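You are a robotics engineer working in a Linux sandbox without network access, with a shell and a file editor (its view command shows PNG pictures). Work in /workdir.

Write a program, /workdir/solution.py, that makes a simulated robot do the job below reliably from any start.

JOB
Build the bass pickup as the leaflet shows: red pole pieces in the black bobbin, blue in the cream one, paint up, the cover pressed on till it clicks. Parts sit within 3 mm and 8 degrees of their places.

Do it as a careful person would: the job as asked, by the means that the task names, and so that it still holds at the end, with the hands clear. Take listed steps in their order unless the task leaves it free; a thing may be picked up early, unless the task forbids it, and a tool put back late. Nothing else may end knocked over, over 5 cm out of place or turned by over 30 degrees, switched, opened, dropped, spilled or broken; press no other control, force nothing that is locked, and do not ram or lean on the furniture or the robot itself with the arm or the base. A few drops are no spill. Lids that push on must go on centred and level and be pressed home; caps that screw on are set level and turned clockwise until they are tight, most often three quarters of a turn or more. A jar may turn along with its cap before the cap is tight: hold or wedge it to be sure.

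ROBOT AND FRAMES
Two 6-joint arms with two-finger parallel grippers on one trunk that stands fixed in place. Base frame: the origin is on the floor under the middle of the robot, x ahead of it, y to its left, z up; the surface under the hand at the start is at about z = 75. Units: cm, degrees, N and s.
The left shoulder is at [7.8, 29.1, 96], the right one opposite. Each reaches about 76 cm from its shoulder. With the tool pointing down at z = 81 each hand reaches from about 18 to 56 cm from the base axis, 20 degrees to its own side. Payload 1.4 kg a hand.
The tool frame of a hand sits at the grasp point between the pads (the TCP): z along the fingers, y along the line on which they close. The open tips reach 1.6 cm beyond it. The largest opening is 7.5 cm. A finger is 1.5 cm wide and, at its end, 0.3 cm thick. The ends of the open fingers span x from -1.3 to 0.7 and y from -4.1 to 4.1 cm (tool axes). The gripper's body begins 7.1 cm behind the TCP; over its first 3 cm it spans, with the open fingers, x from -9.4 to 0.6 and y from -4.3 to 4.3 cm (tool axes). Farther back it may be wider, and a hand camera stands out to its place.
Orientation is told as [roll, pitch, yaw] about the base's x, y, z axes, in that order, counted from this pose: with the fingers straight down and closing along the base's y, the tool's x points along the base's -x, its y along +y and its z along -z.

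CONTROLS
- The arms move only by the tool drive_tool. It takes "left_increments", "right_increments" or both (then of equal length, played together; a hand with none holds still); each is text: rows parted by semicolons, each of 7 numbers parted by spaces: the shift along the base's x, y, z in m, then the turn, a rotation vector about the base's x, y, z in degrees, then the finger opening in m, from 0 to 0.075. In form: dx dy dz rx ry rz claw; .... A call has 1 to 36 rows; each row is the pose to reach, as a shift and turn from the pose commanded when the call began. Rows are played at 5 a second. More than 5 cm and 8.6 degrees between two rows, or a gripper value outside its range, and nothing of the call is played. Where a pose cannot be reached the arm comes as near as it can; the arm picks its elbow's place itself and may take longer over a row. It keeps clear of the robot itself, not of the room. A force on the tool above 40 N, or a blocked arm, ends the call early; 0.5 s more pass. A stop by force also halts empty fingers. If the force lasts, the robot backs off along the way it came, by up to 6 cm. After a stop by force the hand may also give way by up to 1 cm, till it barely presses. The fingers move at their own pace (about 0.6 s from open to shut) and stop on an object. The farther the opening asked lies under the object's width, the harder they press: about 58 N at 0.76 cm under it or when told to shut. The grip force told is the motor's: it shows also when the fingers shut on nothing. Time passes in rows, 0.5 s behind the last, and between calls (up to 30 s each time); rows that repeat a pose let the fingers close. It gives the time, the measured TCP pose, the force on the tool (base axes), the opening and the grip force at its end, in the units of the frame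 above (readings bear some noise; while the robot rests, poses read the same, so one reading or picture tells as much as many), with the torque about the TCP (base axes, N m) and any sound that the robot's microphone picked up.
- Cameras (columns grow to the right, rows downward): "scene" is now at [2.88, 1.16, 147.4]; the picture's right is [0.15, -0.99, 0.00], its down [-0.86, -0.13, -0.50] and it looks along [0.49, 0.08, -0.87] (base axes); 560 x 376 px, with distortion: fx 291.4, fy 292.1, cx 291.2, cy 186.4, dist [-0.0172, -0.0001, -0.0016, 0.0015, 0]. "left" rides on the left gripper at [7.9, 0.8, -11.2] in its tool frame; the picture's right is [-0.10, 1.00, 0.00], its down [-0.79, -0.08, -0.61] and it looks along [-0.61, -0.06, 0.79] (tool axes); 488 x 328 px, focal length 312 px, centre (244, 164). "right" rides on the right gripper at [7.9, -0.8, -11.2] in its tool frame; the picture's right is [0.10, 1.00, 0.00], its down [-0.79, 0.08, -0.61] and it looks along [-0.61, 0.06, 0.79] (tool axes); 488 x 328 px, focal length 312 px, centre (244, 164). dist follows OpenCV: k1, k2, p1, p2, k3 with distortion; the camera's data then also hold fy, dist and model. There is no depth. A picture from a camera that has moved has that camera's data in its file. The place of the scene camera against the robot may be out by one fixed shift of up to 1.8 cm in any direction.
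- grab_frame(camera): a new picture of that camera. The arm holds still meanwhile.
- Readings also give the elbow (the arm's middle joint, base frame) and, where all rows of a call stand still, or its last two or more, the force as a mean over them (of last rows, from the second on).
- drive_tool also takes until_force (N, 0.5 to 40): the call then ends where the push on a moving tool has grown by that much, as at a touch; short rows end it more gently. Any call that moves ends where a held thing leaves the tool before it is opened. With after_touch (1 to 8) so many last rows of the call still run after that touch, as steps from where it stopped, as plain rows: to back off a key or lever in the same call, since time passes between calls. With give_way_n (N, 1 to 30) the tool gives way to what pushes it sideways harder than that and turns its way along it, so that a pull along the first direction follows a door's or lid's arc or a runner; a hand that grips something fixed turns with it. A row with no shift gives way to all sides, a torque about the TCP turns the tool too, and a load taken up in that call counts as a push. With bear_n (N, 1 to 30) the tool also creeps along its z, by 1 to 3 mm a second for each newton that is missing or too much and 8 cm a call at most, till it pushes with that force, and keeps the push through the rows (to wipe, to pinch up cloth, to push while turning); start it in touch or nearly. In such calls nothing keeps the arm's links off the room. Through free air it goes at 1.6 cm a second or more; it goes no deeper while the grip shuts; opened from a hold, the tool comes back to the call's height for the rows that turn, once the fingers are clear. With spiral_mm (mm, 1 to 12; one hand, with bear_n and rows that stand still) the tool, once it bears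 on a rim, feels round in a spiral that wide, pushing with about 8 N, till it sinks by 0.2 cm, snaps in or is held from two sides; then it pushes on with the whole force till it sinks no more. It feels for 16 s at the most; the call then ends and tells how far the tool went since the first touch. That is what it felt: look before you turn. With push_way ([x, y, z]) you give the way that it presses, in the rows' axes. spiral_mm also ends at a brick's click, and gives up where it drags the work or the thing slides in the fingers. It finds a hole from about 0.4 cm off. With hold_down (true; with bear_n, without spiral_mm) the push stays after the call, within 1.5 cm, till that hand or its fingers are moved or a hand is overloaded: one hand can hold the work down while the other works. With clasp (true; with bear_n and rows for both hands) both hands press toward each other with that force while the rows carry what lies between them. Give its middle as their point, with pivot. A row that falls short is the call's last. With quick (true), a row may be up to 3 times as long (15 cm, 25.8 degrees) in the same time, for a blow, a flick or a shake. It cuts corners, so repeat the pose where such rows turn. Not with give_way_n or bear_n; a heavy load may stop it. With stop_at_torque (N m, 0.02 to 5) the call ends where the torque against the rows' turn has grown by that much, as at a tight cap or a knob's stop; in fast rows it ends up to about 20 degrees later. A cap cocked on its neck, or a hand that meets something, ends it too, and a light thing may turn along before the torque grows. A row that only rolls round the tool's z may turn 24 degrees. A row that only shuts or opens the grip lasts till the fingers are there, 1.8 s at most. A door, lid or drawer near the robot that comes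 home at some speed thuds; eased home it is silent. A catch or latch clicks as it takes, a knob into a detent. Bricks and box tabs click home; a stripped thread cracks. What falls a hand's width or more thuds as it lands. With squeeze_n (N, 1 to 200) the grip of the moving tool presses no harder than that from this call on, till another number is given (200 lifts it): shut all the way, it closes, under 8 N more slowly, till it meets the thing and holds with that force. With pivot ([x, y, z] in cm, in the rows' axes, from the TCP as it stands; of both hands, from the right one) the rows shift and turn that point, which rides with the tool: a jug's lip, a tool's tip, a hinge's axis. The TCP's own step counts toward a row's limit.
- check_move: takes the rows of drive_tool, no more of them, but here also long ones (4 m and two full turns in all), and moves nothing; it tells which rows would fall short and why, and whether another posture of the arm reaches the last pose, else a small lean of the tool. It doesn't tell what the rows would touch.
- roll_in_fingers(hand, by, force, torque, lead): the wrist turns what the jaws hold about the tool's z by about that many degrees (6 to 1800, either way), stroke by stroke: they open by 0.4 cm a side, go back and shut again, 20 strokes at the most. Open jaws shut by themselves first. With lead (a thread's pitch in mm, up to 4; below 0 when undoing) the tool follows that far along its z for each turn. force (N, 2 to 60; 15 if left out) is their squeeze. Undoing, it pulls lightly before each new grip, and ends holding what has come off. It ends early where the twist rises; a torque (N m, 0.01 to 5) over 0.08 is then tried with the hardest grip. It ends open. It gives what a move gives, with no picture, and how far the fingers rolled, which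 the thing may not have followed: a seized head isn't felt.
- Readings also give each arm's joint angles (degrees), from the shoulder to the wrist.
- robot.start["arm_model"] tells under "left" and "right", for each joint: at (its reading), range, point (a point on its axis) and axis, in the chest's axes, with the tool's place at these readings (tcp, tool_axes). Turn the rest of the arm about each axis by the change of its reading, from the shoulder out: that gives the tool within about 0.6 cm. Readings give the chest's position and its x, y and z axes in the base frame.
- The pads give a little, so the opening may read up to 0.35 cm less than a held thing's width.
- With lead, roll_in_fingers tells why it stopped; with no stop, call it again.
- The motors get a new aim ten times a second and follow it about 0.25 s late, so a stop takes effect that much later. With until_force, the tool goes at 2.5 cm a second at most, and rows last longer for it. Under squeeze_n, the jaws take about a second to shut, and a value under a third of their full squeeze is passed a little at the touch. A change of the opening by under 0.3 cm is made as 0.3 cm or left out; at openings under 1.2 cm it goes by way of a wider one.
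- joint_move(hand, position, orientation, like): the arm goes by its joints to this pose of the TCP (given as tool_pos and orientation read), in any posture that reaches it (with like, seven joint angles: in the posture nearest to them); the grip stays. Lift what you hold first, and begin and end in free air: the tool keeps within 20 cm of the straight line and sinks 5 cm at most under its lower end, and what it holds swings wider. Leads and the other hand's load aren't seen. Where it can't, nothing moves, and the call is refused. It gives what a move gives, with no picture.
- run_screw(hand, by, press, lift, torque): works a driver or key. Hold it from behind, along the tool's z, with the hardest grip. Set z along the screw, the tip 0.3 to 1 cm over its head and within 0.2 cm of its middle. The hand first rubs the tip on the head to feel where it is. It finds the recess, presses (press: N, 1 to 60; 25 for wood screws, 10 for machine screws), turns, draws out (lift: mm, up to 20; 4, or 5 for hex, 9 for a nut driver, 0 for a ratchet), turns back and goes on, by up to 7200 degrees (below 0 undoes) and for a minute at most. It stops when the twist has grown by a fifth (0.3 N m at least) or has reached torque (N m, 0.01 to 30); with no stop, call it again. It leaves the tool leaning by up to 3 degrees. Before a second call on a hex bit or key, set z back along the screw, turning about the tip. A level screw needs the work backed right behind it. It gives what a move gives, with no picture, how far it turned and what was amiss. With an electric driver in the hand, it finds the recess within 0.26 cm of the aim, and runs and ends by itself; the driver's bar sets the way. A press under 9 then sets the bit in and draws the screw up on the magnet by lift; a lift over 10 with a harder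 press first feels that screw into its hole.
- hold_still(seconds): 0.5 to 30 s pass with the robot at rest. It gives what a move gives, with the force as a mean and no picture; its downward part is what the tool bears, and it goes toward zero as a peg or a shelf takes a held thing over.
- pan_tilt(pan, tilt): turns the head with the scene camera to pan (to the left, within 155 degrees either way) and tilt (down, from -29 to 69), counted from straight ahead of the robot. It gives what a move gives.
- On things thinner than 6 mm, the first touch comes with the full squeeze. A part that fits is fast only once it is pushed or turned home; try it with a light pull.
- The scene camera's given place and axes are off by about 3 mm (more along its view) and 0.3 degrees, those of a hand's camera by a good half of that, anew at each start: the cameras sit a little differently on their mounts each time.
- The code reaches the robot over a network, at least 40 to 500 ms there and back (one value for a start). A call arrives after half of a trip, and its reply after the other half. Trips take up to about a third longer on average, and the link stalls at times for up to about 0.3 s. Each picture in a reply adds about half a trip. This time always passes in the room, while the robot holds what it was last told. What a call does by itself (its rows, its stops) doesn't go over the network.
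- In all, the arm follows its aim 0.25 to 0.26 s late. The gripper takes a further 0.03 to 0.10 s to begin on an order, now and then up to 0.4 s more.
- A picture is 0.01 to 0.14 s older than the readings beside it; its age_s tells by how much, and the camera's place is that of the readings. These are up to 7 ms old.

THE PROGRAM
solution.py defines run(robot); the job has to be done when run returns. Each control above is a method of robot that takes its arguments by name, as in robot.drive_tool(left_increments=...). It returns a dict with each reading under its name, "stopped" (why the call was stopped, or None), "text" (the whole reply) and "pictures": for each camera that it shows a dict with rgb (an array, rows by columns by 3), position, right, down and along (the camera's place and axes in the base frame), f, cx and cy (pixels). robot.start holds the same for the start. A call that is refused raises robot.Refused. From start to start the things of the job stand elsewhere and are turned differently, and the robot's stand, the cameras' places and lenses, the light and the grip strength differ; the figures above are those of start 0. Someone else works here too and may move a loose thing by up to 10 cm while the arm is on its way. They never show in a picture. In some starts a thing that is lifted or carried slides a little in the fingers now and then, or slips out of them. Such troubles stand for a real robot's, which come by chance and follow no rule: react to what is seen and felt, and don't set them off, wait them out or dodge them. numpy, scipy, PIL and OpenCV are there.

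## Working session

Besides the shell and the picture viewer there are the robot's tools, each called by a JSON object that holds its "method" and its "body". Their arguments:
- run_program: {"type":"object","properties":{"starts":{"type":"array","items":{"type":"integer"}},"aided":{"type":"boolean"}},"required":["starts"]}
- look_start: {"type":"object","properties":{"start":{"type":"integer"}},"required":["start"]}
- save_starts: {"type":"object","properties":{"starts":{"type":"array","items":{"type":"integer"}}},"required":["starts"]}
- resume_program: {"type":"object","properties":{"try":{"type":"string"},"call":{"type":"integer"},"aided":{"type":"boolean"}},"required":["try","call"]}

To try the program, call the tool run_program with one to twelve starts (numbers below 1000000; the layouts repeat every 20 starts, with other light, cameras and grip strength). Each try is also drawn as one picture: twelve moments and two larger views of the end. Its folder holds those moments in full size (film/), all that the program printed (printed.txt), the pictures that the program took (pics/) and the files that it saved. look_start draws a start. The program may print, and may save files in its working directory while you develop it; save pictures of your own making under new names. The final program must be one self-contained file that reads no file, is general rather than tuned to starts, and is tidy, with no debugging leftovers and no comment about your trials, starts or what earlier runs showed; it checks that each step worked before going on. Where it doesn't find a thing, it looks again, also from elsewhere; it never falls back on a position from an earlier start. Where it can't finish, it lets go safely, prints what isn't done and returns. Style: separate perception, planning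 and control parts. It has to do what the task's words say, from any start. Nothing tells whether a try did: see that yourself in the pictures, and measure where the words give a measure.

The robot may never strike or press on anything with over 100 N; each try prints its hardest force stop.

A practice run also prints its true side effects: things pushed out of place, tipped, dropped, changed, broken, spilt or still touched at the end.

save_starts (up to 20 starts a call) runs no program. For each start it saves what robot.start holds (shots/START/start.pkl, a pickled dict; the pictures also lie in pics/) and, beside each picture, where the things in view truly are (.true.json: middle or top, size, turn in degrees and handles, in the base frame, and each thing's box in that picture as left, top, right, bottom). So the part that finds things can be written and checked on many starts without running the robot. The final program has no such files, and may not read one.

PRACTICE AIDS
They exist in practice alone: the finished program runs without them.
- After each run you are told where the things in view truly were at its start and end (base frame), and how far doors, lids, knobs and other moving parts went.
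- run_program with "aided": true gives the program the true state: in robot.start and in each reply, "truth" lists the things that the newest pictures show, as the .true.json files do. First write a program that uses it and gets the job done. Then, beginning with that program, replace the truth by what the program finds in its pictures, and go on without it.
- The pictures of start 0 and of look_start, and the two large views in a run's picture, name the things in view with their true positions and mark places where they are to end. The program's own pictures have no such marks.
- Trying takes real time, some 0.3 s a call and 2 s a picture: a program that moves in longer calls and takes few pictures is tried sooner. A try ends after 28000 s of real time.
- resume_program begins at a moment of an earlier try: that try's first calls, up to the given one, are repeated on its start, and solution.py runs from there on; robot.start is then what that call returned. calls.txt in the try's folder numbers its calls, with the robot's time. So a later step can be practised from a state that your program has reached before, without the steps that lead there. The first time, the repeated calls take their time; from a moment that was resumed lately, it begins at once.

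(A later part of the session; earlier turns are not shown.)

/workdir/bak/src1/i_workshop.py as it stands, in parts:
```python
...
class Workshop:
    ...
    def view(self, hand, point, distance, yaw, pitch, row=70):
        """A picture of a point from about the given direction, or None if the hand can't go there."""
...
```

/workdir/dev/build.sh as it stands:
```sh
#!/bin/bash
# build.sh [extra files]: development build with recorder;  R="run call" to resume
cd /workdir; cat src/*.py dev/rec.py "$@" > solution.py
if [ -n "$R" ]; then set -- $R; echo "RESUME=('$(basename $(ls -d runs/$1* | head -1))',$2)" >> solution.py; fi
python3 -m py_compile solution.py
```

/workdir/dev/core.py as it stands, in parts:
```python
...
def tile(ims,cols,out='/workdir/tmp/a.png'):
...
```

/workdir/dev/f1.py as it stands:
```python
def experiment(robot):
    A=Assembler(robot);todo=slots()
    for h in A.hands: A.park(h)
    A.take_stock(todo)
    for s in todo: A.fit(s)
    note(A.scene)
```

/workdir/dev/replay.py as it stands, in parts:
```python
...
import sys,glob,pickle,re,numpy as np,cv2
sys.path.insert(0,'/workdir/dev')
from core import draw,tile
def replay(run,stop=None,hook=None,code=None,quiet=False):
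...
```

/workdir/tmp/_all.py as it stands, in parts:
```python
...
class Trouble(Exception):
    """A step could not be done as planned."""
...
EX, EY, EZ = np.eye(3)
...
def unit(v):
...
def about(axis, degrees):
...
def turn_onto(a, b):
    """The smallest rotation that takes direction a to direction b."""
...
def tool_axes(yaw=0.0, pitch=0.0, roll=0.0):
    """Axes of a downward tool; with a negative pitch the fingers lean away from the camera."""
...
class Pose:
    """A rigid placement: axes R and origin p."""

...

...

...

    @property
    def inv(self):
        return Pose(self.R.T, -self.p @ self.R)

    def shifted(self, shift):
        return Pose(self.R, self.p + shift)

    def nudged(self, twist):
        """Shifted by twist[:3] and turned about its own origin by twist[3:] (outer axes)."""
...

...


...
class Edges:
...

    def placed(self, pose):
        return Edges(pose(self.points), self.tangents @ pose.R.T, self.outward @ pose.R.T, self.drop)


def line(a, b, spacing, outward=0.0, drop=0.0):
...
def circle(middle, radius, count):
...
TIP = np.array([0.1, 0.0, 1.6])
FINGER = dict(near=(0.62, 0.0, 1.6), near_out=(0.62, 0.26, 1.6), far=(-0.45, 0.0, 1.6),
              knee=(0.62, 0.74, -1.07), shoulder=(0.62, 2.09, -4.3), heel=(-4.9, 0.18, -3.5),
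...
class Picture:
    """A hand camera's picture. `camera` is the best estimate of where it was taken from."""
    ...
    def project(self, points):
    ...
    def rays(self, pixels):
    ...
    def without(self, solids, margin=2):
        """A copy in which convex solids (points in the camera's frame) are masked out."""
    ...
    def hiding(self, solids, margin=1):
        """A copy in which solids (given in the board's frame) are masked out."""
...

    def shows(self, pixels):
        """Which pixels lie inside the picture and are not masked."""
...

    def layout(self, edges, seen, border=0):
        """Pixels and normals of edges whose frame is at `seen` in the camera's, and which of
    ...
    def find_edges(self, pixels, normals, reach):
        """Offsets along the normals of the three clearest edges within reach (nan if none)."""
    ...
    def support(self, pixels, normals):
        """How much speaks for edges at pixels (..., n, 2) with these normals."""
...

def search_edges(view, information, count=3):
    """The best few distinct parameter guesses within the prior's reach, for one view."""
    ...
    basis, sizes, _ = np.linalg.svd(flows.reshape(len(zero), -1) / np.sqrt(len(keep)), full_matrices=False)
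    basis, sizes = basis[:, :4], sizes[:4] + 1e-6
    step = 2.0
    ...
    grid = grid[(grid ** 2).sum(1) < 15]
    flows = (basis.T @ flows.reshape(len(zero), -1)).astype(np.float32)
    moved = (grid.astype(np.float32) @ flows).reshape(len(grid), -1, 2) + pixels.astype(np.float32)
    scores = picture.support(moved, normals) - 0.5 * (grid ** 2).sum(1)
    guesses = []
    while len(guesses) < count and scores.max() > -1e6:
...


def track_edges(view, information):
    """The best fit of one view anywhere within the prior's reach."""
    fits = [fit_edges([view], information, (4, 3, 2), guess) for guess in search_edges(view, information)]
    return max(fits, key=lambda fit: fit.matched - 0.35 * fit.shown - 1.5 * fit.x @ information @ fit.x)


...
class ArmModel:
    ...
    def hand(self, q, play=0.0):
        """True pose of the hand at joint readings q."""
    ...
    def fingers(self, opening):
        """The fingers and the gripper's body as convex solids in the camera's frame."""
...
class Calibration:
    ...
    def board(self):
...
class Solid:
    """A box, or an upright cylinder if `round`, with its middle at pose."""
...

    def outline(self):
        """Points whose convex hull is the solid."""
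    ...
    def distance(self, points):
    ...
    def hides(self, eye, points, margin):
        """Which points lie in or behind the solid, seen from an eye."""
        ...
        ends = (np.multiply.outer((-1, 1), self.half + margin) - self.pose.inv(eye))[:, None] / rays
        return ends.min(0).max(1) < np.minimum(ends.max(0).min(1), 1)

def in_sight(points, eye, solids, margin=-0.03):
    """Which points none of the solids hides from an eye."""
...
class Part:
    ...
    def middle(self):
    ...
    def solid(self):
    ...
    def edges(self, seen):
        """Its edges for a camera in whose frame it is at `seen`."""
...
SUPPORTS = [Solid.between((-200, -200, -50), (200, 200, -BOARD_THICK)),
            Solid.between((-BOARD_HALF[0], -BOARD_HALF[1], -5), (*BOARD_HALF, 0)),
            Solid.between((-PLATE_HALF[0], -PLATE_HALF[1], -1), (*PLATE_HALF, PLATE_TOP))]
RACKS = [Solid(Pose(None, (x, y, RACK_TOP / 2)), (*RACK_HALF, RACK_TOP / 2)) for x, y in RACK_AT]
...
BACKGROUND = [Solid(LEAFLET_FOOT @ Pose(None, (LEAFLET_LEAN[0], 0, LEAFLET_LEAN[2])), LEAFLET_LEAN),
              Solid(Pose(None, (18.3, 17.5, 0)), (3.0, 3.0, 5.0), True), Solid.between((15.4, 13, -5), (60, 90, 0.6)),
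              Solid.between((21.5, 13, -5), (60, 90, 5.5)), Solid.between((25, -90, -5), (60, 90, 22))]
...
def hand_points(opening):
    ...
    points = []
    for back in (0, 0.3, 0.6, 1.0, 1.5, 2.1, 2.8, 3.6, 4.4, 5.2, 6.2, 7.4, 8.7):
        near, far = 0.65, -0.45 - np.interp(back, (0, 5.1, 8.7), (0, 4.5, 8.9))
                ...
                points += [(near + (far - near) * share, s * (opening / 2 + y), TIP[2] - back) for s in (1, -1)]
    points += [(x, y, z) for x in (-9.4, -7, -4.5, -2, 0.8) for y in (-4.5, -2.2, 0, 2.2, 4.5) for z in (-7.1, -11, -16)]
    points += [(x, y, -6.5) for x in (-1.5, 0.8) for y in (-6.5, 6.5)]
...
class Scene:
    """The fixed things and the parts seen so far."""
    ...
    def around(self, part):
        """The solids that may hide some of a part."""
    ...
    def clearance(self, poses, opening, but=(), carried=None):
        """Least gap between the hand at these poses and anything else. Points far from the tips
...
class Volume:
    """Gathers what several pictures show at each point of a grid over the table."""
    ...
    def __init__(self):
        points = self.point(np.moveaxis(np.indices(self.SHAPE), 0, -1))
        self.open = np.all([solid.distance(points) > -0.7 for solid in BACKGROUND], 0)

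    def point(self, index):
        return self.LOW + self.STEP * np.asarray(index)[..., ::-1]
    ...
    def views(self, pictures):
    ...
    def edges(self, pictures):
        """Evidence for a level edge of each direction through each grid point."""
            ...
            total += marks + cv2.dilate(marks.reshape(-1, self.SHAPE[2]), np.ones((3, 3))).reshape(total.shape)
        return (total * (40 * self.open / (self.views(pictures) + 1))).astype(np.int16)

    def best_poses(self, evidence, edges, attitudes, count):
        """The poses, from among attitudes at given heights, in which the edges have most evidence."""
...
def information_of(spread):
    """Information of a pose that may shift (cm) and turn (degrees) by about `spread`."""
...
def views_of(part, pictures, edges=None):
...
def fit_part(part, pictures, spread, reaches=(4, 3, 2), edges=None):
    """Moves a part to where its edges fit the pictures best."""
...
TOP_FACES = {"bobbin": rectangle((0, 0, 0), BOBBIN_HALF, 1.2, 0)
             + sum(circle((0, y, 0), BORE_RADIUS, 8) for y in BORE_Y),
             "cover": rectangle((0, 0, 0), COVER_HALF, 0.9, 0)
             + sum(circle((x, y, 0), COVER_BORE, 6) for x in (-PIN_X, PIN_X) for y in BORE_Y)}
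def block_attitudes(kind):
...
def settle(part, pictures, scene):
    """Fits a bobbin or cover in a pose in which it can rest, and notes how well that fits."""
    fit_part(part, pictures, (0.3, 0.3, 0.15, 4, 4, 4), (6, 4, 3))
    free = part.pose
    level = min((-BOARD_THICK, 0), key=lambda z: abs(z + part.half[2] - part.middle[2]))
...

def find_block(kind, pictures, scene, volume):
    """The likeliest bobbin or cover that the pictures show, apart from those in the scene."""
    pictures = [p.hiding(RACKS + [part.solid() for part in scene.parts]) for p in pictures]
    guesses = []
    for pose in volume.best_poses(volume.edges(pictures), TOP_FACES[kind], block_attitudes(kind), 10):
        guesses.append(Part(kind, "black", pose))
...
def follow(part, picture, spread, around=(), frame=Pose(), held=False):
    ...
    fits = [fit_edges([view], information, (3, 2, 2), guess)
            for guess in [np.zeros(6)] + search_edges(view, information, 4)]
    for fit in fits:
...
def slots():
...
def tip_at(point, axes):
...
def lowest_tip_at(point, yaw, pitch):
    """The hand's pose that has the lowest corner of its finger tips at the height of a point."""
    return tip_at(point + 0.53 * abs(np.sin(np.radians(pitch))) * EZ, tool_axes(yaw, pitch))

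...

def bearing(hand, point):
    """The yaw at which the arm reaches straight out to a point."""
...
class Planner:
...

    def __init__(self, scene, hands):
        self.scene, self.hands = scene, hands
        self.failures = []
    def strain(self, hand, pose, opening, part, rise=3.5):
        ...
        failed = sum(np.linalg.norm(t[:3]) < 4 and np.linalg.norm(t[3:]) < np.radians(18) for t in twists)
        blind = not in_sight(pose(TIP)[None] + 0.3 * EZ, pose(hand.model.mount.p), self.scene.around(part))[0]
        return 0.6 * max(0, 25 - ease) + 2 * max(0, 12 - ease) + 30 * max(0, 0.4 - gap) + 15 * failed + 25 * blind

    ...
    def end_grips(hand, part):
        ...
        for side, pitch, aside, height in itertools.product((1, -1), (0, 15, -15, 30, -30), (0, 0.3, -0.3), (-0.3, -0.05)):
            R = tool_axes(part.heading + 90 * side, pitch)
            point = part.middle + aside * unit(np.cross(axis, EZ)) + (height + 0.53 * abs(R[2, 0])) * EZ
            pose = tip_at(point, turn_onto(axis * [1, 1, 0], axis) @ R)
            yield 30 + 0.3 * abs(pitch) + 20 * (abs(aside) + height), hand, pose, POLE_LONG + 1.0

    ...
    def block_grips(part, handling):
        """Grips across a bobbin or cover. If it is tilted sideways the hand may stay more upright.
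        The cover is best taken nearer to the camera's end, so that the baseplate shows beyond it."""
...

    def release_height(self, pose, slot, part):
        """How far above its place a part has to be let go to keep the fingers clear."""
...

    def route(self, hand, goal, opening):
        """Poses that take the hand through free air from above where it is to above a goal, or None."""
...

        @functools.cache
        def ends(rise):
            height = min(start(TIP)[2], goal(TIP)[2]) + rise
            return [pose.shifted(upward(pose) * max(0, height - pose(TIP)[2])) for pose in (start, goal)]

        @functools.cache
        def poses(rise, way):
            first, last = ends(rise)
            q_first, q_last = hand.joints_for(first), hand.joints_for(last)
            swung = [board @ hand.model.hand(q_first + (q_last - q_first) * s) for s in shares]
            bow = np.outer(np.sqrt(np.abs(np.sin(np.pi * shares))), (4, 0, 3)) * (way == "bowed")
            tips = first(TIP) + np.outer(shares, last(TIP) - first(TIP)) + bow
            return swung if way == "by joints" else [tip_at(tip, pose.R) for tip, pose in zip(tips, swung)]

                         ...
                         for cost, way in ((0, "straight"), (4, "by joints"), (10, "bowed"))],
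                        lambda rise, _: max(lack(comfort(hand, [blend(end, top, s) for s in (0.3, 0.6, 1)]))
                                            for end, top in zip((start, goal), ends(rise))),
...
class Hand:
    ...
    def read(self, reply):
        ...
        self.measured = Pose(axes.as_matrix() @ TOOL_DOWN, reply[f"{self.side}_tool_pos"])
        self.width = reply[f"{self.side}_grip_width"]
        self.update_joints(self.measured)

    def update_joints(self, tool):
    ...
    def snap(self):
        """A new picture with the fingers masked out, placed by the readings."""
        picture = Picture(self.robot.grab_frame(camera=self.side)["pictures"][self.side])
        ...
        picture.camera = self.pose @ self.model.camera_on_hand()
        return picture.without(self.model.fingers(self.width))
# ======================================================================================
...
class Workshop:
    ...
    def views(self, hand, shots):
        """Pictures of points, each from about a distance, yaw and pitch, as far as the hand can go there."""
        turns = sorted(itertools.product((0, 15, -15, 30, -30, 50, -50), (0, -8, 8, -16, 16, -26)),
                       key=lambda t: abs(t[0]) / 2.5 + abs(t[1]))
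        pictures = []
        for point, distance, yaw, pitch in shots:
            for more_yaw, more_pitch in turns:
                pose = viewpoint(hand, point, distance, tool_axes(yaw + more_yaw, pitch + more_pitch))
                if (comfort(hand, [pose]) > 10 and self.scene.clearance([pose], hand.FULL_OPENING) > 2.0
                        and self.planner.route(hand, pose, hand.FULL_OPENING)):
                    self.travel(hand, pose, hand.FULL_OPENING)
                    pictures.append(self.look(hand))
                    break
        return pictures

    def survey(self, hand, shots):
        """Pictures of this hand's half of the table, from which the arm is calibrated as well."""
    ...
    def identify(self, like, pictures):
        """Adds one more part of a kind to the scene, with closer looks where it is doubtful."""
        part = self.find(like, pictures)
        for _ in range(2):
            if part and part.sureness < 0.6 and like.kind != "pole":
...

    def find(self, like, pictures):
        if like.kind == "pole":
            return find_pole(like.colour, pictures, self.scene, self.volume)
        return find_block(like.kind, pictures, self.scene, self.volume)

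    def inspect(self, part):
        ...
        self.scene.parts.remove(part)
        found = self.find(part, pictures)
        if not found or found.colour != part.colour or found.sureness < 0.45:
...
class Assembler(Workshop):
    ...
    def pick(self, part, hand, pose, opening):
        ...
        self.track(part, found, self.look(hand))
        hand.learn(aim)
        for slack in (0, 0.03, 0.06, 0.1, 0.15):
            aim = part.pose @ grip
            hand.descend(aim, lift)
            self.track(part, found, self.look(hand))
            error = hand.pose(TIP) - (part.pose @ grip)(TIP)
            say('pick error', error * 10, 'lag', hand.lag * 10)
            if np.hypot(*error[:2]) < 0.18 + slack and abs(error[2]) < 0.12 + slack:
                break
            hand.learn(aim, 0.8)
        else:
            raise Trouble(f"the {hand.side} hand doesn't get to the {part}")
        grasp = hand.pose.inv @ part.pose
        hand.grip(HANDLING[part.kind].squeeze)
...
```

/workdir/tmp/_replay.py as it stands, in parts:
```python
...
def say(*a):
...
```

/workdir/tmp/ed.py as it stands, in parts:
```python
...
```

```bash
cd /workdir && awk -F'[][]' '$2>=20 && $2<=400' runs/025_start11/say.txt | grep -v "in place\|found red\|found blue\|trial\|ray" | cut -c1-150; python3 tmp/t5.py 025_start9 140
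```

```text
[42] found black cover [ -2.78 -30.02   0.6 ] 7 0.89
[42] found black bobbin [ 1.33 20.43  0.6 ] 0 0.78
[49] found cream bobbin [11.55 16.55  0.17] 40 0.69
[49] PLAN black bobbin [ 1.33 20.43  0.6 ] left 1.79 yaw -14 pitch 0 roll 0 3.6
[52] track [-0.2  0.1 -0.  -0.  -0.  -0.1] 200 217 0
[54] track [-0.3  0.1  0.2 -0.  -0.1 -0.2] 192 217 0
[54] pick error [-0.48  0.56 -0.39] lag 2.13
[56] grasp  [-0.8  0.1 -0.3 -0.  -0.3 -0.3] 139 175 0 75 81 [-0.8  0.1 -0.6 -0.5 -0.5 -0.3] 2.29
[65] PECK [-0.46 -0.23  9.74] sunk 5.88 lag -0.48 [-0.4  0.2  0.1] aim [0. 0.]
[67] lowered 0.1 [-0.5 -0.1  1.3 -0.5  0.3  0.1] 2.43 []
[76] TROUBLE Trying again: the cream bobbin isn't where it was. ['fetch', 'inspect']
[76] TROUBLE Trying again: no cream bobbin is to be seen. []
[113] found black cover [ -2.79 -30.05   0.59] 7 0.89
[120] found cream bobbin [11.55 16.58  0.14] 40 0.68
[133] TROUBLE Trying again: the cream bobbin isn't where it was. ['fetch', 'inspect']
[133] TROUBLE Trying again: no cream bobbin is to be seen. []
[170] found black cover [ -2.78 -30.05   0.59] 7 0.88
[183] found cream bobbin [11.54 16.56  0.18] 40 0.65
[195] TROUBLE Trying again: the cream bobbin isn't where it was. ['fetch', 'inspect']
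[232] found black cover [ -2.79 -30.05   0.58] 6 0.89
[251] LOOK 0 0 [-0. -0. -0. -0. -0. -0.]
[270] LOOK 0 0 [-0. -0.  0.  0. -0.  0.]
[282] found black cover [ -2.78 -30.04   0.59] 7 0.88
[301] TROUBLE Trying again: no cream bobbin is to be seen. []
[338] found black cover [ -2.78 -30.06   0.58] 6 0.89
[345] found cream bobbin [11.51 16.54  0.18] 41 0.69
[358] inspected cream bobbin [11.54 16.59  0.2 ] [0.03 0.04 0.02] 41 [ 0.66 -0.04  0.75] 0.58
[358] PLAN cream bobbin [11.54 16.59  0.2 ] left 136.6 yaw 86 pitch 0 roll 3 2.95
[361] LOOK 7 7 [ 0.4  0.7  0.3  0.1 -0.1  0.1]
[361] track [-1.6 -0.3 -0.8  0.2 -0.5  0.3] 191 239 0
[363] LOOK 4 4 [ 0.1  0.6  0.2  0.1 -0.   0. ]
[363] track [-2.1 -0.5 -1.2  0.6 -0.1  0.4] 209 267 0
[363] pick error [0.53 0.08 0.63] lag 1.48
[365] grasp SLID [ 1.9  0.8  0.3  0.  -1.4  0.3] 65 164 0 -11 6 [ 1.9  0.8  0.3  0.  -1.4  0.3] 1.42
[365] TROUBLE Trying again: the cream bobbin isn't in the fingers as it should be. ['fetch', 'pick', 'look', 'measure_grasp']
start [11.51 21.69  1.53] [11.68 47.65 80.76 49.86 88.17 24.54] 38.126576280247086 goal [1.15 1.04 4.97] [ 48.69  49.83  67.97  60.19  88.73 -15.94] 27.81423475700186
0 [np.float64(38.1), np.float64(27.8), np.float64(27.6), np.float64(27.7)] [np.float64(0.73), np.float64(1.79), np.float64(-1.79), np.float64(-2.67)]
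1 [np.float64(36.4), np.float64(27.8), np.float64(27.6), np.float64(27.7)] [np.float64(1.5), np.float64(1.79), np.float64(-1.49), np.float64(-2.35)]
2 [np.float64(34.7), np.float64(27.8), np.float64(27.6), np.float64(27.7)] [np.float64(1.73), np.float64(1.79), np.float64(-1.29), np.float64(-2.04)]
3 [np.float64(33.0), np.float64(27.8), np.float64(27.6), np.float64(27.7)] [np.float64(1.74), np.float64(1.79), np.float64(-1.29), np.float64(-1.74)]
4.5 [np.float64(30.3), np.float64(25.9), np.float64(25.6), np.float64(25.8)] [np.float64(2.06), np.float64(2.74), np.float64(-0.89), np.float64(-1.56)]
6 [np.float64(27.5), np.float64(23.1), np.float64(22.8), np.float64(23.0)] [np.float64(2.06), 4.0, np.float64(-0.31), np.float64(-1.05)]
8 [np.float64(23.6), np.float64(19.1), np.float64(18.8), np.float64(19.0)] [np.float64(2.06), 4.0, np.float64(0.21), np.float64(-0.36)]
11 [np.float64(17.4), np.float64(12.6), np.float64(12.4), np.float64(12.5)] [np.float64(2.29), 4.0, np.float64(1.22), np.float64(0.54)]
16 [np.float64(5.9), np.float64(-0.6), np.float64(-0.9), np.float64(-0.7)] [4.0, 4.0, np.float64(3.01), np.float64(2.4)]
```

```bash
cd /workdir && python3 tmp/pics.py 025_start0 4 0.6 488 328 0.7 163-167 389 421 && cp tmp/a.png tmp/b.png && python3 tmp/pics.py 025_start11 4 0.75 488 328 0.7 70-76 340-368
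```

```text
5
17
```

View /workdir/tmp/a.png

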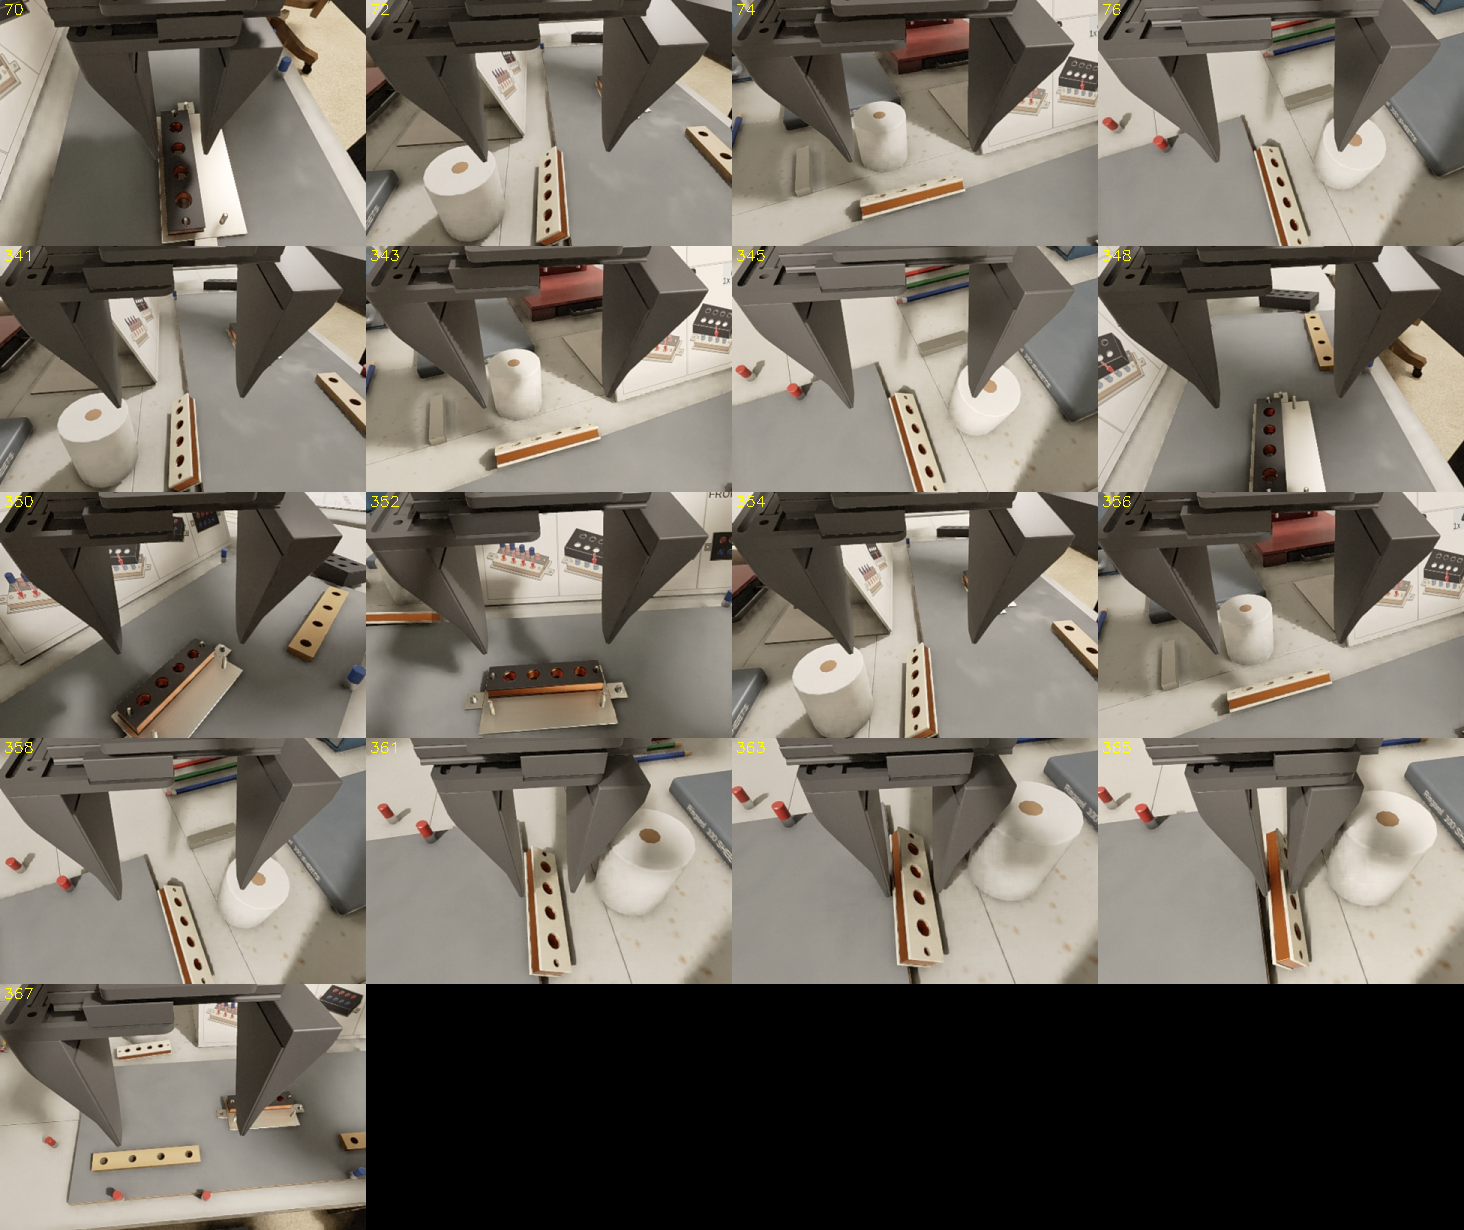

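View /workdir/tmp/b.png

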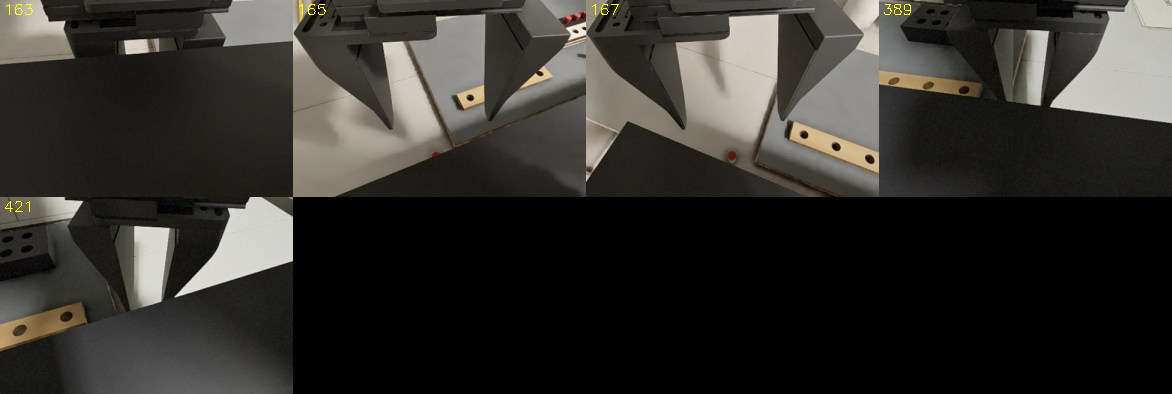

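```bash
cd /workdir && cat > tmp/e3.py <<'EOF'
import sys; sys.path.insert(0,'/workdir/tmp')
from ed import *
# occlusion
sub('e','return ends.min(0).max(1) < np.minimum(ends.max(0).min(1), 1)','return np.maximum(ends.min(0).max(1), 0) < np.minimum(ends.max(0).min(1), 1)')
sub('e','''    def outline(self):''','''    def placed(self, pose):
        return Solid(pose @ self.pose, self.half, self.round)

    def outline(self):''')
sub('c','''    def shows(self, pixels):''','''    def behind(self, solid):
        """A copy in which a large solid is masked out that may reach behind the camera."""
        rows, cols = self.clear.shape
        pixels = np.stack(np.meshgrid(np.arange(2, cols, 4), np.arange(2, rows, 4)), -1)
        hidden = solid.hides(self.camera.p, self.camera.p + 40 * self.rays(pixels.reshape(-1, 2)), 0.3)
        masked = copy.copy(self)
        masked.clear = self.clear * cv2.resize(np.uint8(~hidden).reshape(pixels.shape[:2]), (cols, rows))
        return masked

    def shows(self, pixels):''')
sub('h','return picture.without(self.model.fingers(self.width))','return picture.without(self.model.fingers(self.width)).behind(self.deck)')
sub('h','"""A new picture with the fingers masked out, placed by the readings."""','"""A new picture with the robot\'s own parts masked out, placed by the readings."""')
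sub('h','''    @property
    def lag(self):''','''    @property
    def deck(self):
        return DECK.placed(self.calibration.board.inv)

    @property
    def lag(self):''')
sub('h','''        self.width = reply[f"{self.side}_grip_width"]
''','''        self.width = reply[f"{self.side}_grip_width"]
        self.upthrust = reply[f"{self.side}_wrist_force"][2]
''')
sub('g','''        blind = not in_sight(pose(TIP)[None] + 0.3 * EZ, pose(hand.model.mount.p), self.scene.around(part))[0]
''','''        blind = not sees(hand, pose, pose(TIP), self.scene.around(part))
''')
sub('g','''def bearing(hand, point):''','''def sees(hand, pose, point, solids):
    """Whether the hand's camera has a free view of a point, past solids and the robot's deck."""
    eye = pose(hand.model.mount.p)
    return in_sight(point[None] + 0.3 * EZ, eye, solids)[0] and in_sight(point[None], eye, [hand.deck], 0.8)[0]


def bearing(hand, point):''')
sub('g','''    def route(self, hand, goal, opening):''','''    def view(self, hand, point, distance, yaw, pitch):
        """The pose nearest to a wanted one from which the hand's camera shows a point, or None."""
        options = [(abs(more_yaw) / 2.5 + abs(more_pitch) + 2 * abs(farther),
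                    viewpoint(hand, point, distance + farther, tool_axes(yaw + more_yaw, pitch + more_pitch)))
                   for more_yaw in (0, 15, -15, 30, -30, 50, -50, 75, -75)
                   for more_pitch in (0, -8, 8, -16, 16, -26, 26, -38) for farther in (0, -4, 5)]
        for _, pose in sorted(options, key=lambda option: option[0]):
            if (sees(hand, pose, point, SUPPORTS[:2]) and self.scene.clearance([pose], hand.FULL_OPENING) > 2.0
                    and comfort(hand, [pose]) > 10 and self.route(hand, pose, hand.FULL_OPENING)):
                return pose
        return None

    def route(self, hand, goal, opening):''')
between('i','        turns = sorted(itertools.product((0, 15','    def survey(','''        pictures = []
        for shot in shots:
            pose = self.planner.view(hand, *shot)
            if pose:
                self.travel(hand, pose, hand.FULL_OPENING)
                pictures.append(self.look(hand))
        return pictures

''')
# routes
between('g','        @functools.cache\n        def poses(rise, way):','                        lambda rise, _:','''        @functools.cache
        def poses(rise, bow):
            first, last = ends(rise)
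            q_first, q_last = hand.joints_for(first), hand.joints_for(last)
            swung = [board @ hand.model.hand(q_first + (q_last - q_first) * s) for s in shares]
            if bow is None:
                return swung
            aside = np.outer(np.sqrt(np.abs(np.sin(np.pi * shares))), bow)
            tips = first(TIP) + np.outer(shares, last(TIP) - first(TIP)) + aside
            return [tip_at(tip, pose.R) for tip, pose in zip(tips, swung)]

        best = cheapest([(rise + cost, rise, bow) for rise in (0, 1, 2, 3, 4.5, 6, 8, 11, 16, 22) for cost, bow in self.BOWS],
''')
sub('g','''
    def __init__(self, scene, hands):''','''    # Ways, as their cost and how far they bow from the straight line; None moves the joints evenly.
    BOWS = [(0, (0, 0, 0)), (3, (-3, 0, 0)), (4, None), (7, (-7, 0, 0)), (10, (4, 0, 3))]

    def __init__(self, scene, hands):''')
# finger tips
sub('g','''    return tip_at(point + 0.53 * abs(np.sin(np.radians(pitch))) * EZ, tool_axes(yaw, pitch))''','''    axes = tool_axes(yaw, pitch)
    return tip_at(point + TIP_REACH[pitch > 0] * abs(axes[2, 0]) * EZ, axes)''')
sub('b','''FINGER = dict(''','''TIP_REACH = (0.58, 0.88)  # from TIP to the pad's corners toward the camera and away from it
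FINGER = dict(''')
between('g','            R = tool_axes(part.heading + 90 * side, pitch)','            yield 30 +','''            level = lowest_tip_at(aside * unit(np.cross(axis, EZ)) + height * EZ, part.heading + 90 * side, pitch)
            pose = Pose(turn_onto(axis * [1, 1, 0], axis), part.middle) @ level
''')
between('e','    for back in (0, 0.3, 0.6, 1.0,','    points += [(x, y, z) for x in (-9.4','''    for back in np.r_[np.arange(0, 3, 0.25), np.arange(3, 8.8, 0.47)]:
        near, far = TIP[0] + TIP_REACH[0], min(TIP[0] - TIP_REACH[1], -np.interp(back, (0, 5.1, 8.7), (0.45, 4.95, 9.35)))
        thick = np.interp(back, (0, 2.7, 5.9, 7.0), (0.28, 0.76, 2.1, 2.7))
        for share in np.linspace(0, 1, 4 if back < 2 else 5):
            for y in (0, thick + (0.3 - thick) * share):
                points += [(near + (far - near) * share, s * (opening / 2 + y), TIP[2] - back) for s in (1, -1)]
''')
# tilted blocks
between('g','        """Grips across a bobbin or cover.','    def release_height','''        """Grips across a bobbin or cover. If it is tilted sideways the hand may stay more upright,
        with the tips below both outer corners. The cover is best taken nearer to the camera's end,
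        so that the baseplate shows beyond it."""
        nearer = 1.5 * (part.kind == "cover")
        roll = np.degrees(np.arcsin(part.pose.R[2, 0]))
        slope = np.degrees(np.arcsin(part.pose.R[2, 1]))
        for back in range(0, int(min(abs(roll) + 3, 39)), 6):
            frame = Pose(part.pose.R @ about(EY, np.sign(roll) * back), part.middle)
            corner = (about(EY, -back) @ (part.half * [-1, 0, 1]))[2]
            depth = max(handling.depth - 0.25 * (back > 0), 0.5) - corner - 0.15 * (back > 12)
            for along, yaw, pitch, less in itertools.product((0, 1.5, -1.5, 3, -3), (90, -90),
                                                             (0, -10, -20, -30, 12, 24), (0, 0.2)[:2 - (back > 12)]):
                yield ((3 + 2 * nearer) * abs(along + nearer * np.sign(yaw)) + 0.3 * abs(pitch) + 2 * back + 25 * less
                       + 0.1 * abs(pitch - slope * np.sign(yaw)),
                       frame @ lowest_tip_at(np.array([0, along, less - depth]), yaw, pitch))

''')
# contact
between('j','        hand.learn(aim)\n        for slack in','        else:\n            raise Trouble(f"the {hand.side} hand doesn\'t get','''        hand.learn(aim)
        free_thrust = hand.upthrust
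        for slack in (0, 0.03, 0.06, 0.1, 0.15):
            aim = part.pose @ grip
            hand.descend(aim, lift)
            self.track(part, found, self.look(hand))
            error = hand.pose(TIP) - (part.pose @ grip)(TIP)
            say('pick error', error * 10, 'lag', hand.lag * 10, 'thrust', hand.upthrust - free_thrust)
            resting = hand.upthrust - free_thrust > 3.5
            if np.hypot(*error[:2]) < 0.18 + slack and -0.12 - slack < error[2] < (0.3 if resting else 0.12 + slack):
                break
            hand.learn(aim.shifted(EZ * error[2] * resting), 0.8)
''')
# inspection
sub('f','def find_block(kind, pictures, scene, volume):','def find_block(kind, pictures, scene, volume, expected=()):')
sub('f','''    for pose in volume.best_poses(volume.edges(pictures), TOP_FACES[kind], block_attitudes(kind), 10):''','''    for pose in (*expected, *volume.best_poses(volume.edges(pictures), TOP_FACES[kind], block_attitudes(kind), 10)):''')
sub('f','''that the pictures show, apart from those in the scene."""
    pictures = [p.hiding(RACKS''','''that the pictures show, apart from those in the scene. The
    expected poses are tried first."""
    pictures = [p.hiding(RACKS''')
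sub('i','def find(self, like, pictures):','def find(self, like, pictures, *expected):')
sub('i','return find_block(like.kind, pictures, self.scene, self.volume)','return find_block(like.kind, pictures, self.scene, self.volume, expected)')
sub('i','''                part = self.find(like, pictures)
        if part and''','''                part = self.find(like, pictures, part.pose)
        if part and''')
sub('i','found = self.find(part, pictures)','found = self.find(part, pictures, part.pose)')
EOF
python3 tmp/e3.py && dev/build.sh && cat > tmp/t8.py <<'EOF'
# candidate ranks of find_block in a replay
import sys; sys.path.insert(0,'/workdir/dev')
from replay import *
def hook(G):
    old=G['settle'];olds=G['find_block']
    def fb(kind,pictures,*a):
        if kind!='bobbin' or len(G['LOG']) not in map(int,sys.argv[2:]): return olds(kind,pictures,*a)
        print('call',len(G['LOG']),len(pictures))
        pickle.dump([(p.rgb.astype(np.uint8),p.camera.R,p.camera.p,p.clear,p.focal,p.centre) for p in pictures],open('/workdir/tmp/pics_%d.pkl'%len(G['LOG']),'wb'))
        def st(part,*b):
            m,t=part.middle,part.tilt;old(part,*b);print('  ',np.round(m,1),round(t),'->',np.round(part.middle,1),round(part.tilt),round(part.sureness,2))
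        G['settle']=st;r=olds(kind,pictures,*a);G['settle']=old;return r
    G['find_block']=fb
replay(sys.argv[1],max(map(int,sys.argv[2:]))+1,hook,quiet=True)
EOF
time python3 tmp/t8.py 025_start11 76 232 282 2>&1 | cut -c1-100
```

```text
call 76 3
   [11.4 16.5  0.2] 40 -> [11.3 16.6  0.3] 43 0.25
   [11.4 18.2  0.2] 40 -> [11.4 18.4  0.4] 36 0.22
   [11.1 14.8  0.2] 40 -> [11.  14.7  0.4] 39 0.28
   [11.4 20.2  0.2] 40 -> [11.4 20.3  0.5] 37 0.18
   [11.1 13.   0.2] 40 -> [11.3 12.7  0.4] 52 0.21
   [10.2 17.   1.1] 31 -> [10.6 17.   0.6] 0 0.13
   [10.2 18.2  1.1] 31 -> [10.5 18.2  0.6] 0 0.15
   [13.4 24.8  1.4] 40 -> [13.3 24.8  1.5] 45 0.1
   [11.6 21.5 -0.2] 8 -> [11.6 21.5 -0.4] 0 0.13
   [13.6 26.   1.2] 40 -> [13.6 26.2 -0.4] 0 0.11
call 232 18
   [ 1.2  0.  -0.4] 0 -> [1.2 0.  2. ] 0 0.0
   [ 1.2 -2.5 -0.4] 0 -> [ 1.2 -2.5  2. ] 0 0.0
   [ 1.2 -1.2 -0.4] 0 -> [ 1.2 -1.2  2. ] 0 0.0
   [ 1.3  1.2 -0.2] 8 -> [1.3 1.2 2. ] 27 -0.02
   [ 1.3 -3.8 -0.2] 8 -> [ 1.6 -3.9  1.5] 28 0.18
   [ -3.4 -14.2   1.2] 40 -> [ -4.  -14.4   0.6] 0 0.13
   [ 1.2  2.5 -0.4] 0 -> [1.2 2.5 2. ] 0 0.0
   [ -5.5 -14.    0. ] 23 -> [ -5.5 -14.    1.4] 20 0.0
   [3.9 0.  0.2] 40 -> [ 3.9 -0.1  0.6] 0 0.11
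   [-4.  14.8  0. ] 23 -> [-4.8 14.9  1.6] 53 0.16
call 282 42
   [1.1 0.  0.8] 8 -> [1.1 0.  2. ] 0 0.0
   [ 1.2 -1.6  0.2] 8 -> [ 1.2 -1.6  2. ] 0 0.0
   [2.9 0.  0.2] 40 -> [2.5 0.1 1.6] 54 0.19
   [1.6 1.2 0.2] 40 -> [1.6 1.2 2. ] 0 0.0
   [2.9 1.2 0.2] 40 -> [2.4 1.3 1.8] 54 0.18
   [ 2.9 -1.2  0.2] 40 -> [ 2.5 -1.2  1.5] 40 0.15
   [1.2 2.6 0.2] 8 -> [1.2 2.6 2. ] 0 0.0
   [ 1.2 -2.8  0.2] 8 -> [ 1.2 -2.8  2. ] 0 0.0
   [-1.2  0.5 -0.2] 8 -> [-1.5  0.3  0.8] 0 0.16
   [ -3.4 -14.2   1.2] 40 -> [ -3.2 -14.1   0.6] 0 0.09
real	1m46.368s
user	1m42.541s
sys	0m1.318s
```

```bash
cd /workdir && cat > tmp/e4.py <<'EOF'
import sys; sys.path.insert(0,'/workdir/tmp')
from ed import *
between('c','def search_edges(view, information, count=3):','    basis, sizes = basis[:, :4]','''def search_edges(views, information, count=3):
    """The best few distinct parameter guesses within the prior's reach."""
    zero = np.zeros(len(information))
    root = np.linalg.cholesky(np.linalg.inv(information))
    probes = []
    for picture, edges, place in views:
        pixels, normals, usable = picture.layout(edges, place(zero), border=30)
        keep = np.flatnonzero(usable)[::1 + usable.sum() * len(views) // 220]
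        flows = np.array([picture.pixels(place(1e-3 * column)(edges.points[keep])) - pixels[keep] for column in root.T])
        if usable.sum() >= 6:
            probes.append((picture, pixels[keep], normals[keep], flows.reshape(len(zero), -1) / 1e-3))
    if not probes:
        return [zero]
    flows = np.hstack([probe[3] for probe in probes])
    basis, sizes, _ = np.linalg.svd(flows / np.sqrt(flows.shape[1] / 2), full_matrices=False)
''')
between('c','    flows = (basis.T @ flows.reshape','    guesses = []','''    scores = -0.5 * (grid ** 2).sum(1)
    for picture, pixels, normals, flows in probes:
        moved = (np.float32(grid) @ np.float32(basis.T @ flows)).reshape(len(grid), -1, 2) + np.float32(pixels)
        scores += picture.support(moved, normals)
''')
sub('c','for guess in search_edges(view, information)]','for guess in search_edges([view], information)]')
sub('f','search_edges(view, information, 4)','search_edges([view], information, 4)')
sub('f','''    fit_part(part, pictures, (0.3, 0.3, 0.15, 4, 4, 4), (6, 4, 3))
''','''    nearest = sorted(pictures, key=lambda picture: np.linalg.norm(picture.camera.p - part.pose.p))[:5]
    part.pose = part.pose.nudged(search_edges(views_of(part, nearest), information_of((0.15, 0.15, 0.1, 1, 1, 1.5)), 1)[0])
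    fit_part(part, pictures, (0.3, 0.3, 0.15, 4, 4, 4), (4, 3, 3))
''')
sub('f','''        return (total * (40 * self.open / (self.views(pictures) + 1))).astype(np.int16)''','''        views = ndimage.maximum_filter(self.views(pictures), (1, 3, 3))
        return (total * (40 * self.open / (views + 1.5))).astype(np.int16)''')
sub('f','''        self.open = np.all([solid.distance(points) > -0.7 for solid in BACKGROUND], 0)
''','''        self.open = np.all([solid.distance(points) > -0.7 for solid in BACKGROUND], 0)
        self.open &= SUPPORTS[1].distance(points) > -0.4
''')
EOF
python3 tmp/e4.py && dev/build.sh && cat > tmp/t9.py <<'EOF'
import sys; sys.path.insert(0,'/workdir/dev')
from core import *
import time
def load(n):
    out=[]
    for rgb,R,p,clear,f,c in pickle.load(open(f'/workdir/tmp/pics_{n}.pkl','rb')):
        P=Picture(dict(rgb=rgb,f=f,cx=c[0]+.5,cy=c[1]+.5,right=R[:,0],down=R[:,1],along=R[:,2],position=p));P.clear=clear;out.append(P)
    return out
V=Volume();old=settle
def settle(part,*b):
    m,t=part.middle,part.tilt;old(part,*b);print('  ',np.round(m,1),round(t),'->',np.round(part.middle,1),round(part.tilt),round(part.sureness,2))
find_block.__globals__['settle']=settle
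for n in (76,232,282):
    S=Scene();S.parts=[slots()[0]];t=time.time();find_block('bobbin',load(n),S,V);print(n,time.time()-t)
EOF
python3 tmp/t9.py; cat tmp/f1.py | head -30
```

```text
   [11.4 16.5  0.2] 40 -> [11.6 16.6  0.1] 39 0.45
   [11.4 18.2  0.2] 40 -> [11.7 18.5  0.1] 35 0.31
   [11.1 14.8  0.2] 40 -> [11.4 14.7  0.2] 41 0.37
   [11.4 20.2  0.2] 40 -> [11.8 20.4  0.2] 41 0.29
   [11.1 13.   0.2] 40 -> [11.3 12.9  0.4] 52 0.19
   [10.2 17.   1.1] 31 -> [10.8 16.9  0.7] 35 0.19
   [10.2 18.2  1.1] 31 -> [10.6 18.   0.6] 22 0.17
   [13.4 24.8  1.4] 40 -> [13.3 24.7  1.5] 45 0.11
   [11.6 21.5 -0.2] 8 -> [11.6 21.6  0.1] 34 0.14
   [13.6 26.   1.2] 40 -> [13.7 26.1  1.2] 38 0.14
76 1.053372859954834
   [ -3.2 -31.2   0.6] 0 -> [ -3.3 -31.5  -0.4] 0 0.16
   [ -2.3 -29.    1.2] 8 -> [ -2.  -29.3   0.6] 0 0.41
   [ 12.4 -16.    1.2] 40 -> [ 12.4 -16.1  -0.4] 0 0.2
   [ -0.5 -29.9   1.1] 8 -> [ -0.7 -29.8  -0.4] 0 0.13
   [ 9.1 17.8  1.2] 40 -> [ 9.4 18.1  1.1] 47 0.2
   [ 12.4 -14.    1.2] 40 -> [ 12.2 -13.7  -0.4] 0 0.15
   [ 12.4 -19.8   1.2] 40 -> [ 12.4 -19.5  -0.4] 0 0.22
   [ 12.4 -17.8   1.2] 40 -> [ 12.4 -17.5  -0.4] 0 0.22
   [ 9.1 15.8  1.2] 40 -> [ 9.3 16.1  1.2] 55 0.23
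   [11.1 16.2  0.5] 40 -> [11.5 16.5  0.2] 42 0.38
232 2.120260238647461
   [ -3.5 -31.2   1. ] 8 -> [ -3.3 -31.4  -0.4] 0 0.17
   [ -2.2 -28.9   1.1] 8 -> [ -2.  -29.2   0.6] 0 0.33
   [11.4 16.5  0.2] 40 -> [11.5 16.5  0.2] 40 0.67
   [11.4 14.8  0.2] 40 -> [11.4 14.7  0.2] 44 0.5
   [11.4 18.2  0.2] 40 -> [11.7 18.4  0.2] 39 0.45
   [ -0.5 -29.9   1.1] 8 -> [ -0.7 -29.9  -0.4] 0 0.14
   [ -1.8 -32.2   0.6] 0 -> [ -1.7 -32.3  -0.4] 0 0.14
   [ -3.8 -28.2   1.2] 8 -> [ -3.6 -28.1   0.6] 0 0.23
   [ 12.4 -23.    1.2] 40 -> [ 13.  -23.2  -0.4] 1 0.26
   [ -5.1 -30.2   1.2] 8 -> [ -5.1 -30.4  -0.4] 0 0.12
282 3.515711545944214
import sys; sys.path.insert(0,'/workdir/dev')
from surv import *
core.say=lambda *a:None
V=Volume()
for r in RUNS:
    if sys.argv[1:] and r[9:] not in sys.argv[1:]: continue
    P=survey(r);sc=Scene();T=truth_of(r);o=[]
    for s in sorted(slots(),key=lambda s:-s.half[0]):
        p=find_pole(s.colour,P,sc,V) if s.kind=='pole' else find_block(s.kind,P,sc,V)
        if p is None: o.append('none');continue
        sc.parts.append(p);n,c,t=min(T,key=lambda t:np.linalg.norm(t[1]-p.middle));e=np.linalg.norm(c-p.middle)
        if e>0.2 or abs(t.get('tilt',0)-p.tilt)>4: o.append('%s %s e%.2f tilt %d/%d'%(p,p.middle.round(1),e,p.tilt,t.get('tilt',0)))
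    pickle.dump([(p.kind,p.colour,p.pose.R,p.pose.p) for p in sc.parts],open(f'/workdir/tmp/parts_{r}.pkl','wb'));print(r,o,flush=True)
```

```bash
cd /workdir && cat dev/core.py | head -60; cat >> tmp/t9.py <<'EOF'
EOF
cat > tmp/t10.py <<'EOF'
exec(open('/workdir/tmp/t9.py').read().split('for n in (76')[0])
S=Scene();S.parts=[slots()[0]];P=load(76)
find_block.__globals__['settle']=old
good=find_block('bobbin',load(282),S,V);a=find_block('bobbin',P,S,V);b=find_block('bobbin',P,S,V,[good.pose])
print([(p.middle.round(2),round(p.tilt,1),round(p.sureness,2)) for p in (good,a,b)])
ims=[]
for part in (a,b):
  for p in P:
    c=p.project(part.middle);Z=3;im=cv2.resize(cv2.getRectSubPix(p.rgb[:,:,::-1].astype(np.uint8),(160,160),tuple(c)),None,fx=Z,fy=Z,interpolation=cv2.INTER_CUBIC)
    seen=p.camera.inv@part.pose;px,n,u=p.layout(part.edges(seen),seen);off=p.find_edges(px[u],n[u],2);ok=(np.abs(np.nan_to_num(off,nan=9))<0.9).any(1)
    for q,k in zip(px[u],ok): cv2.circle(im,tuple(np.round((q-c+80)*Z-.5).astype(int)),1,(0,200,0) if k else (0,0,255),-1)
    ims.append(im[::-1,::-1].copy())
tile(ims,3)
EOF
python3 tmp/t10.py
```

```text
import glob,pickle,sys,time
import numpy as np,cv2
_src=''.join(open(f).read() for f in sorted(glob.glob('/workdir/src/*.py')))
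open('/workdir/tmp/_all.py','w').write(_src)
exec(compile(_src,'/workdir/tmp/_all.py','exec'))
np.set_printoptions(suppress=True,linewidth=170,precision=3)
def load(run,start=''): return pickle.load(open(sorted(glob.glob(f'/workdir/runs/{run}*{start}/log.pkl'))[0],'rb'))
def draw(pic,sets,z=3,gam=1.):
    im=(255*(np.clip(pic.rgb[:,:,::-1],0,255)/255)**gam).astype(np.uint8)
    im=cv2.resize(im,None,fx=z,fy=z,interpolation=cv2.INTER_CUBIC)
    for pts,col in sets:
        for u in pts: cv2.circle(im,tuple(np.round(np.clip((u+.5)*z-.5,-1e4,1e4)).astype(int)),1 if z>1.5 else 0,col,-1)
    return im[::-1,::-1].copy()
def tile(ims,cols,out='/workdir/tmp/a.png'):
    h=max(i.shape[0] for i in ims);w=max(i.shape[1] for i in ims)
    ims=[cv2.copyMakeBorder(i,0,h-i.shape[0],0,w-i.shape[1],0) for i in ims]
    while len(ims)%cols: ims.append(np.zeros_like(ims[0]))
    cv2.imwrite(out,np.vstack([np.hstack(ims[k:k+cols]) for k in range(0,len(ims),cols)]))
def _unpack(r):
    if isinstance(r,tuple): return r
    r=dict(r);r['pictures']={c:dict(p,rgb=cv2.imdecode(p['rgb'],1)) for c,p in r['pictures'].items()};return r
def rload(run,start=''):
    st,LOG,NOTES=pickle.load(open(sorted(glob.glob(f'/workdir/runs/{run}*{start}/log.pkl'))[0],'rb'));return _unpack(st),LOG,NOTES
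class End(Exception): pass
class Replay:
    class Refused(Exception): pass
    def __init__(s,run,start='',stop=None): s.start,s.LOG,s.NOTES=rload(run,start);s.i=0;s.stop=stop or len(s.LOG)
    def __getattr__(s,n):
        def g(**k):
            if s.i>=s.stop: raise End()
            m,kk,r=s.LOG[s.i];s.i+=1
            if m!=n: raise End(f'diverged at {s.i}: {n} vs {m}')
            if isinstance(r,tuple): raise s.Refused(r[1])
            return _unpack(r)
        return g
def looks(run):
    D=pickle.load(open(f'/workdir/tmp/looks_{run}.pkl','rb'))
    def get(n):
        rgb,clear,f,c,R,p,sc=D[n]
        P=Picture(dict(rgb=rgb,f=f,cx=c[0]+.5,cy=c[1]+.5,right=R[:,0],down=R[:,1],along=R[:,2],position=p));P.clear=clear;P.parts=[]
        for k,col,R,p,fitted in sc: P.parts.append(Part(k,col,Pose(R,p)));P.parts[-1].fitted=fitted
        return P
    get.keys=sorted(D);return get
tw=lambda t:np.round(np.r_[t[:3]*10,np.degrees(t[3:])],1)
[(array([11.53, 16.5 ,  0.17]), np.float64(39.6), 0.67), (array([11.57, 16.59,  0.14]), np.float64(38.9), 0.45), (array([11.57, 16.59,  0.14]), np.float64(38.9), 0.45)]
```

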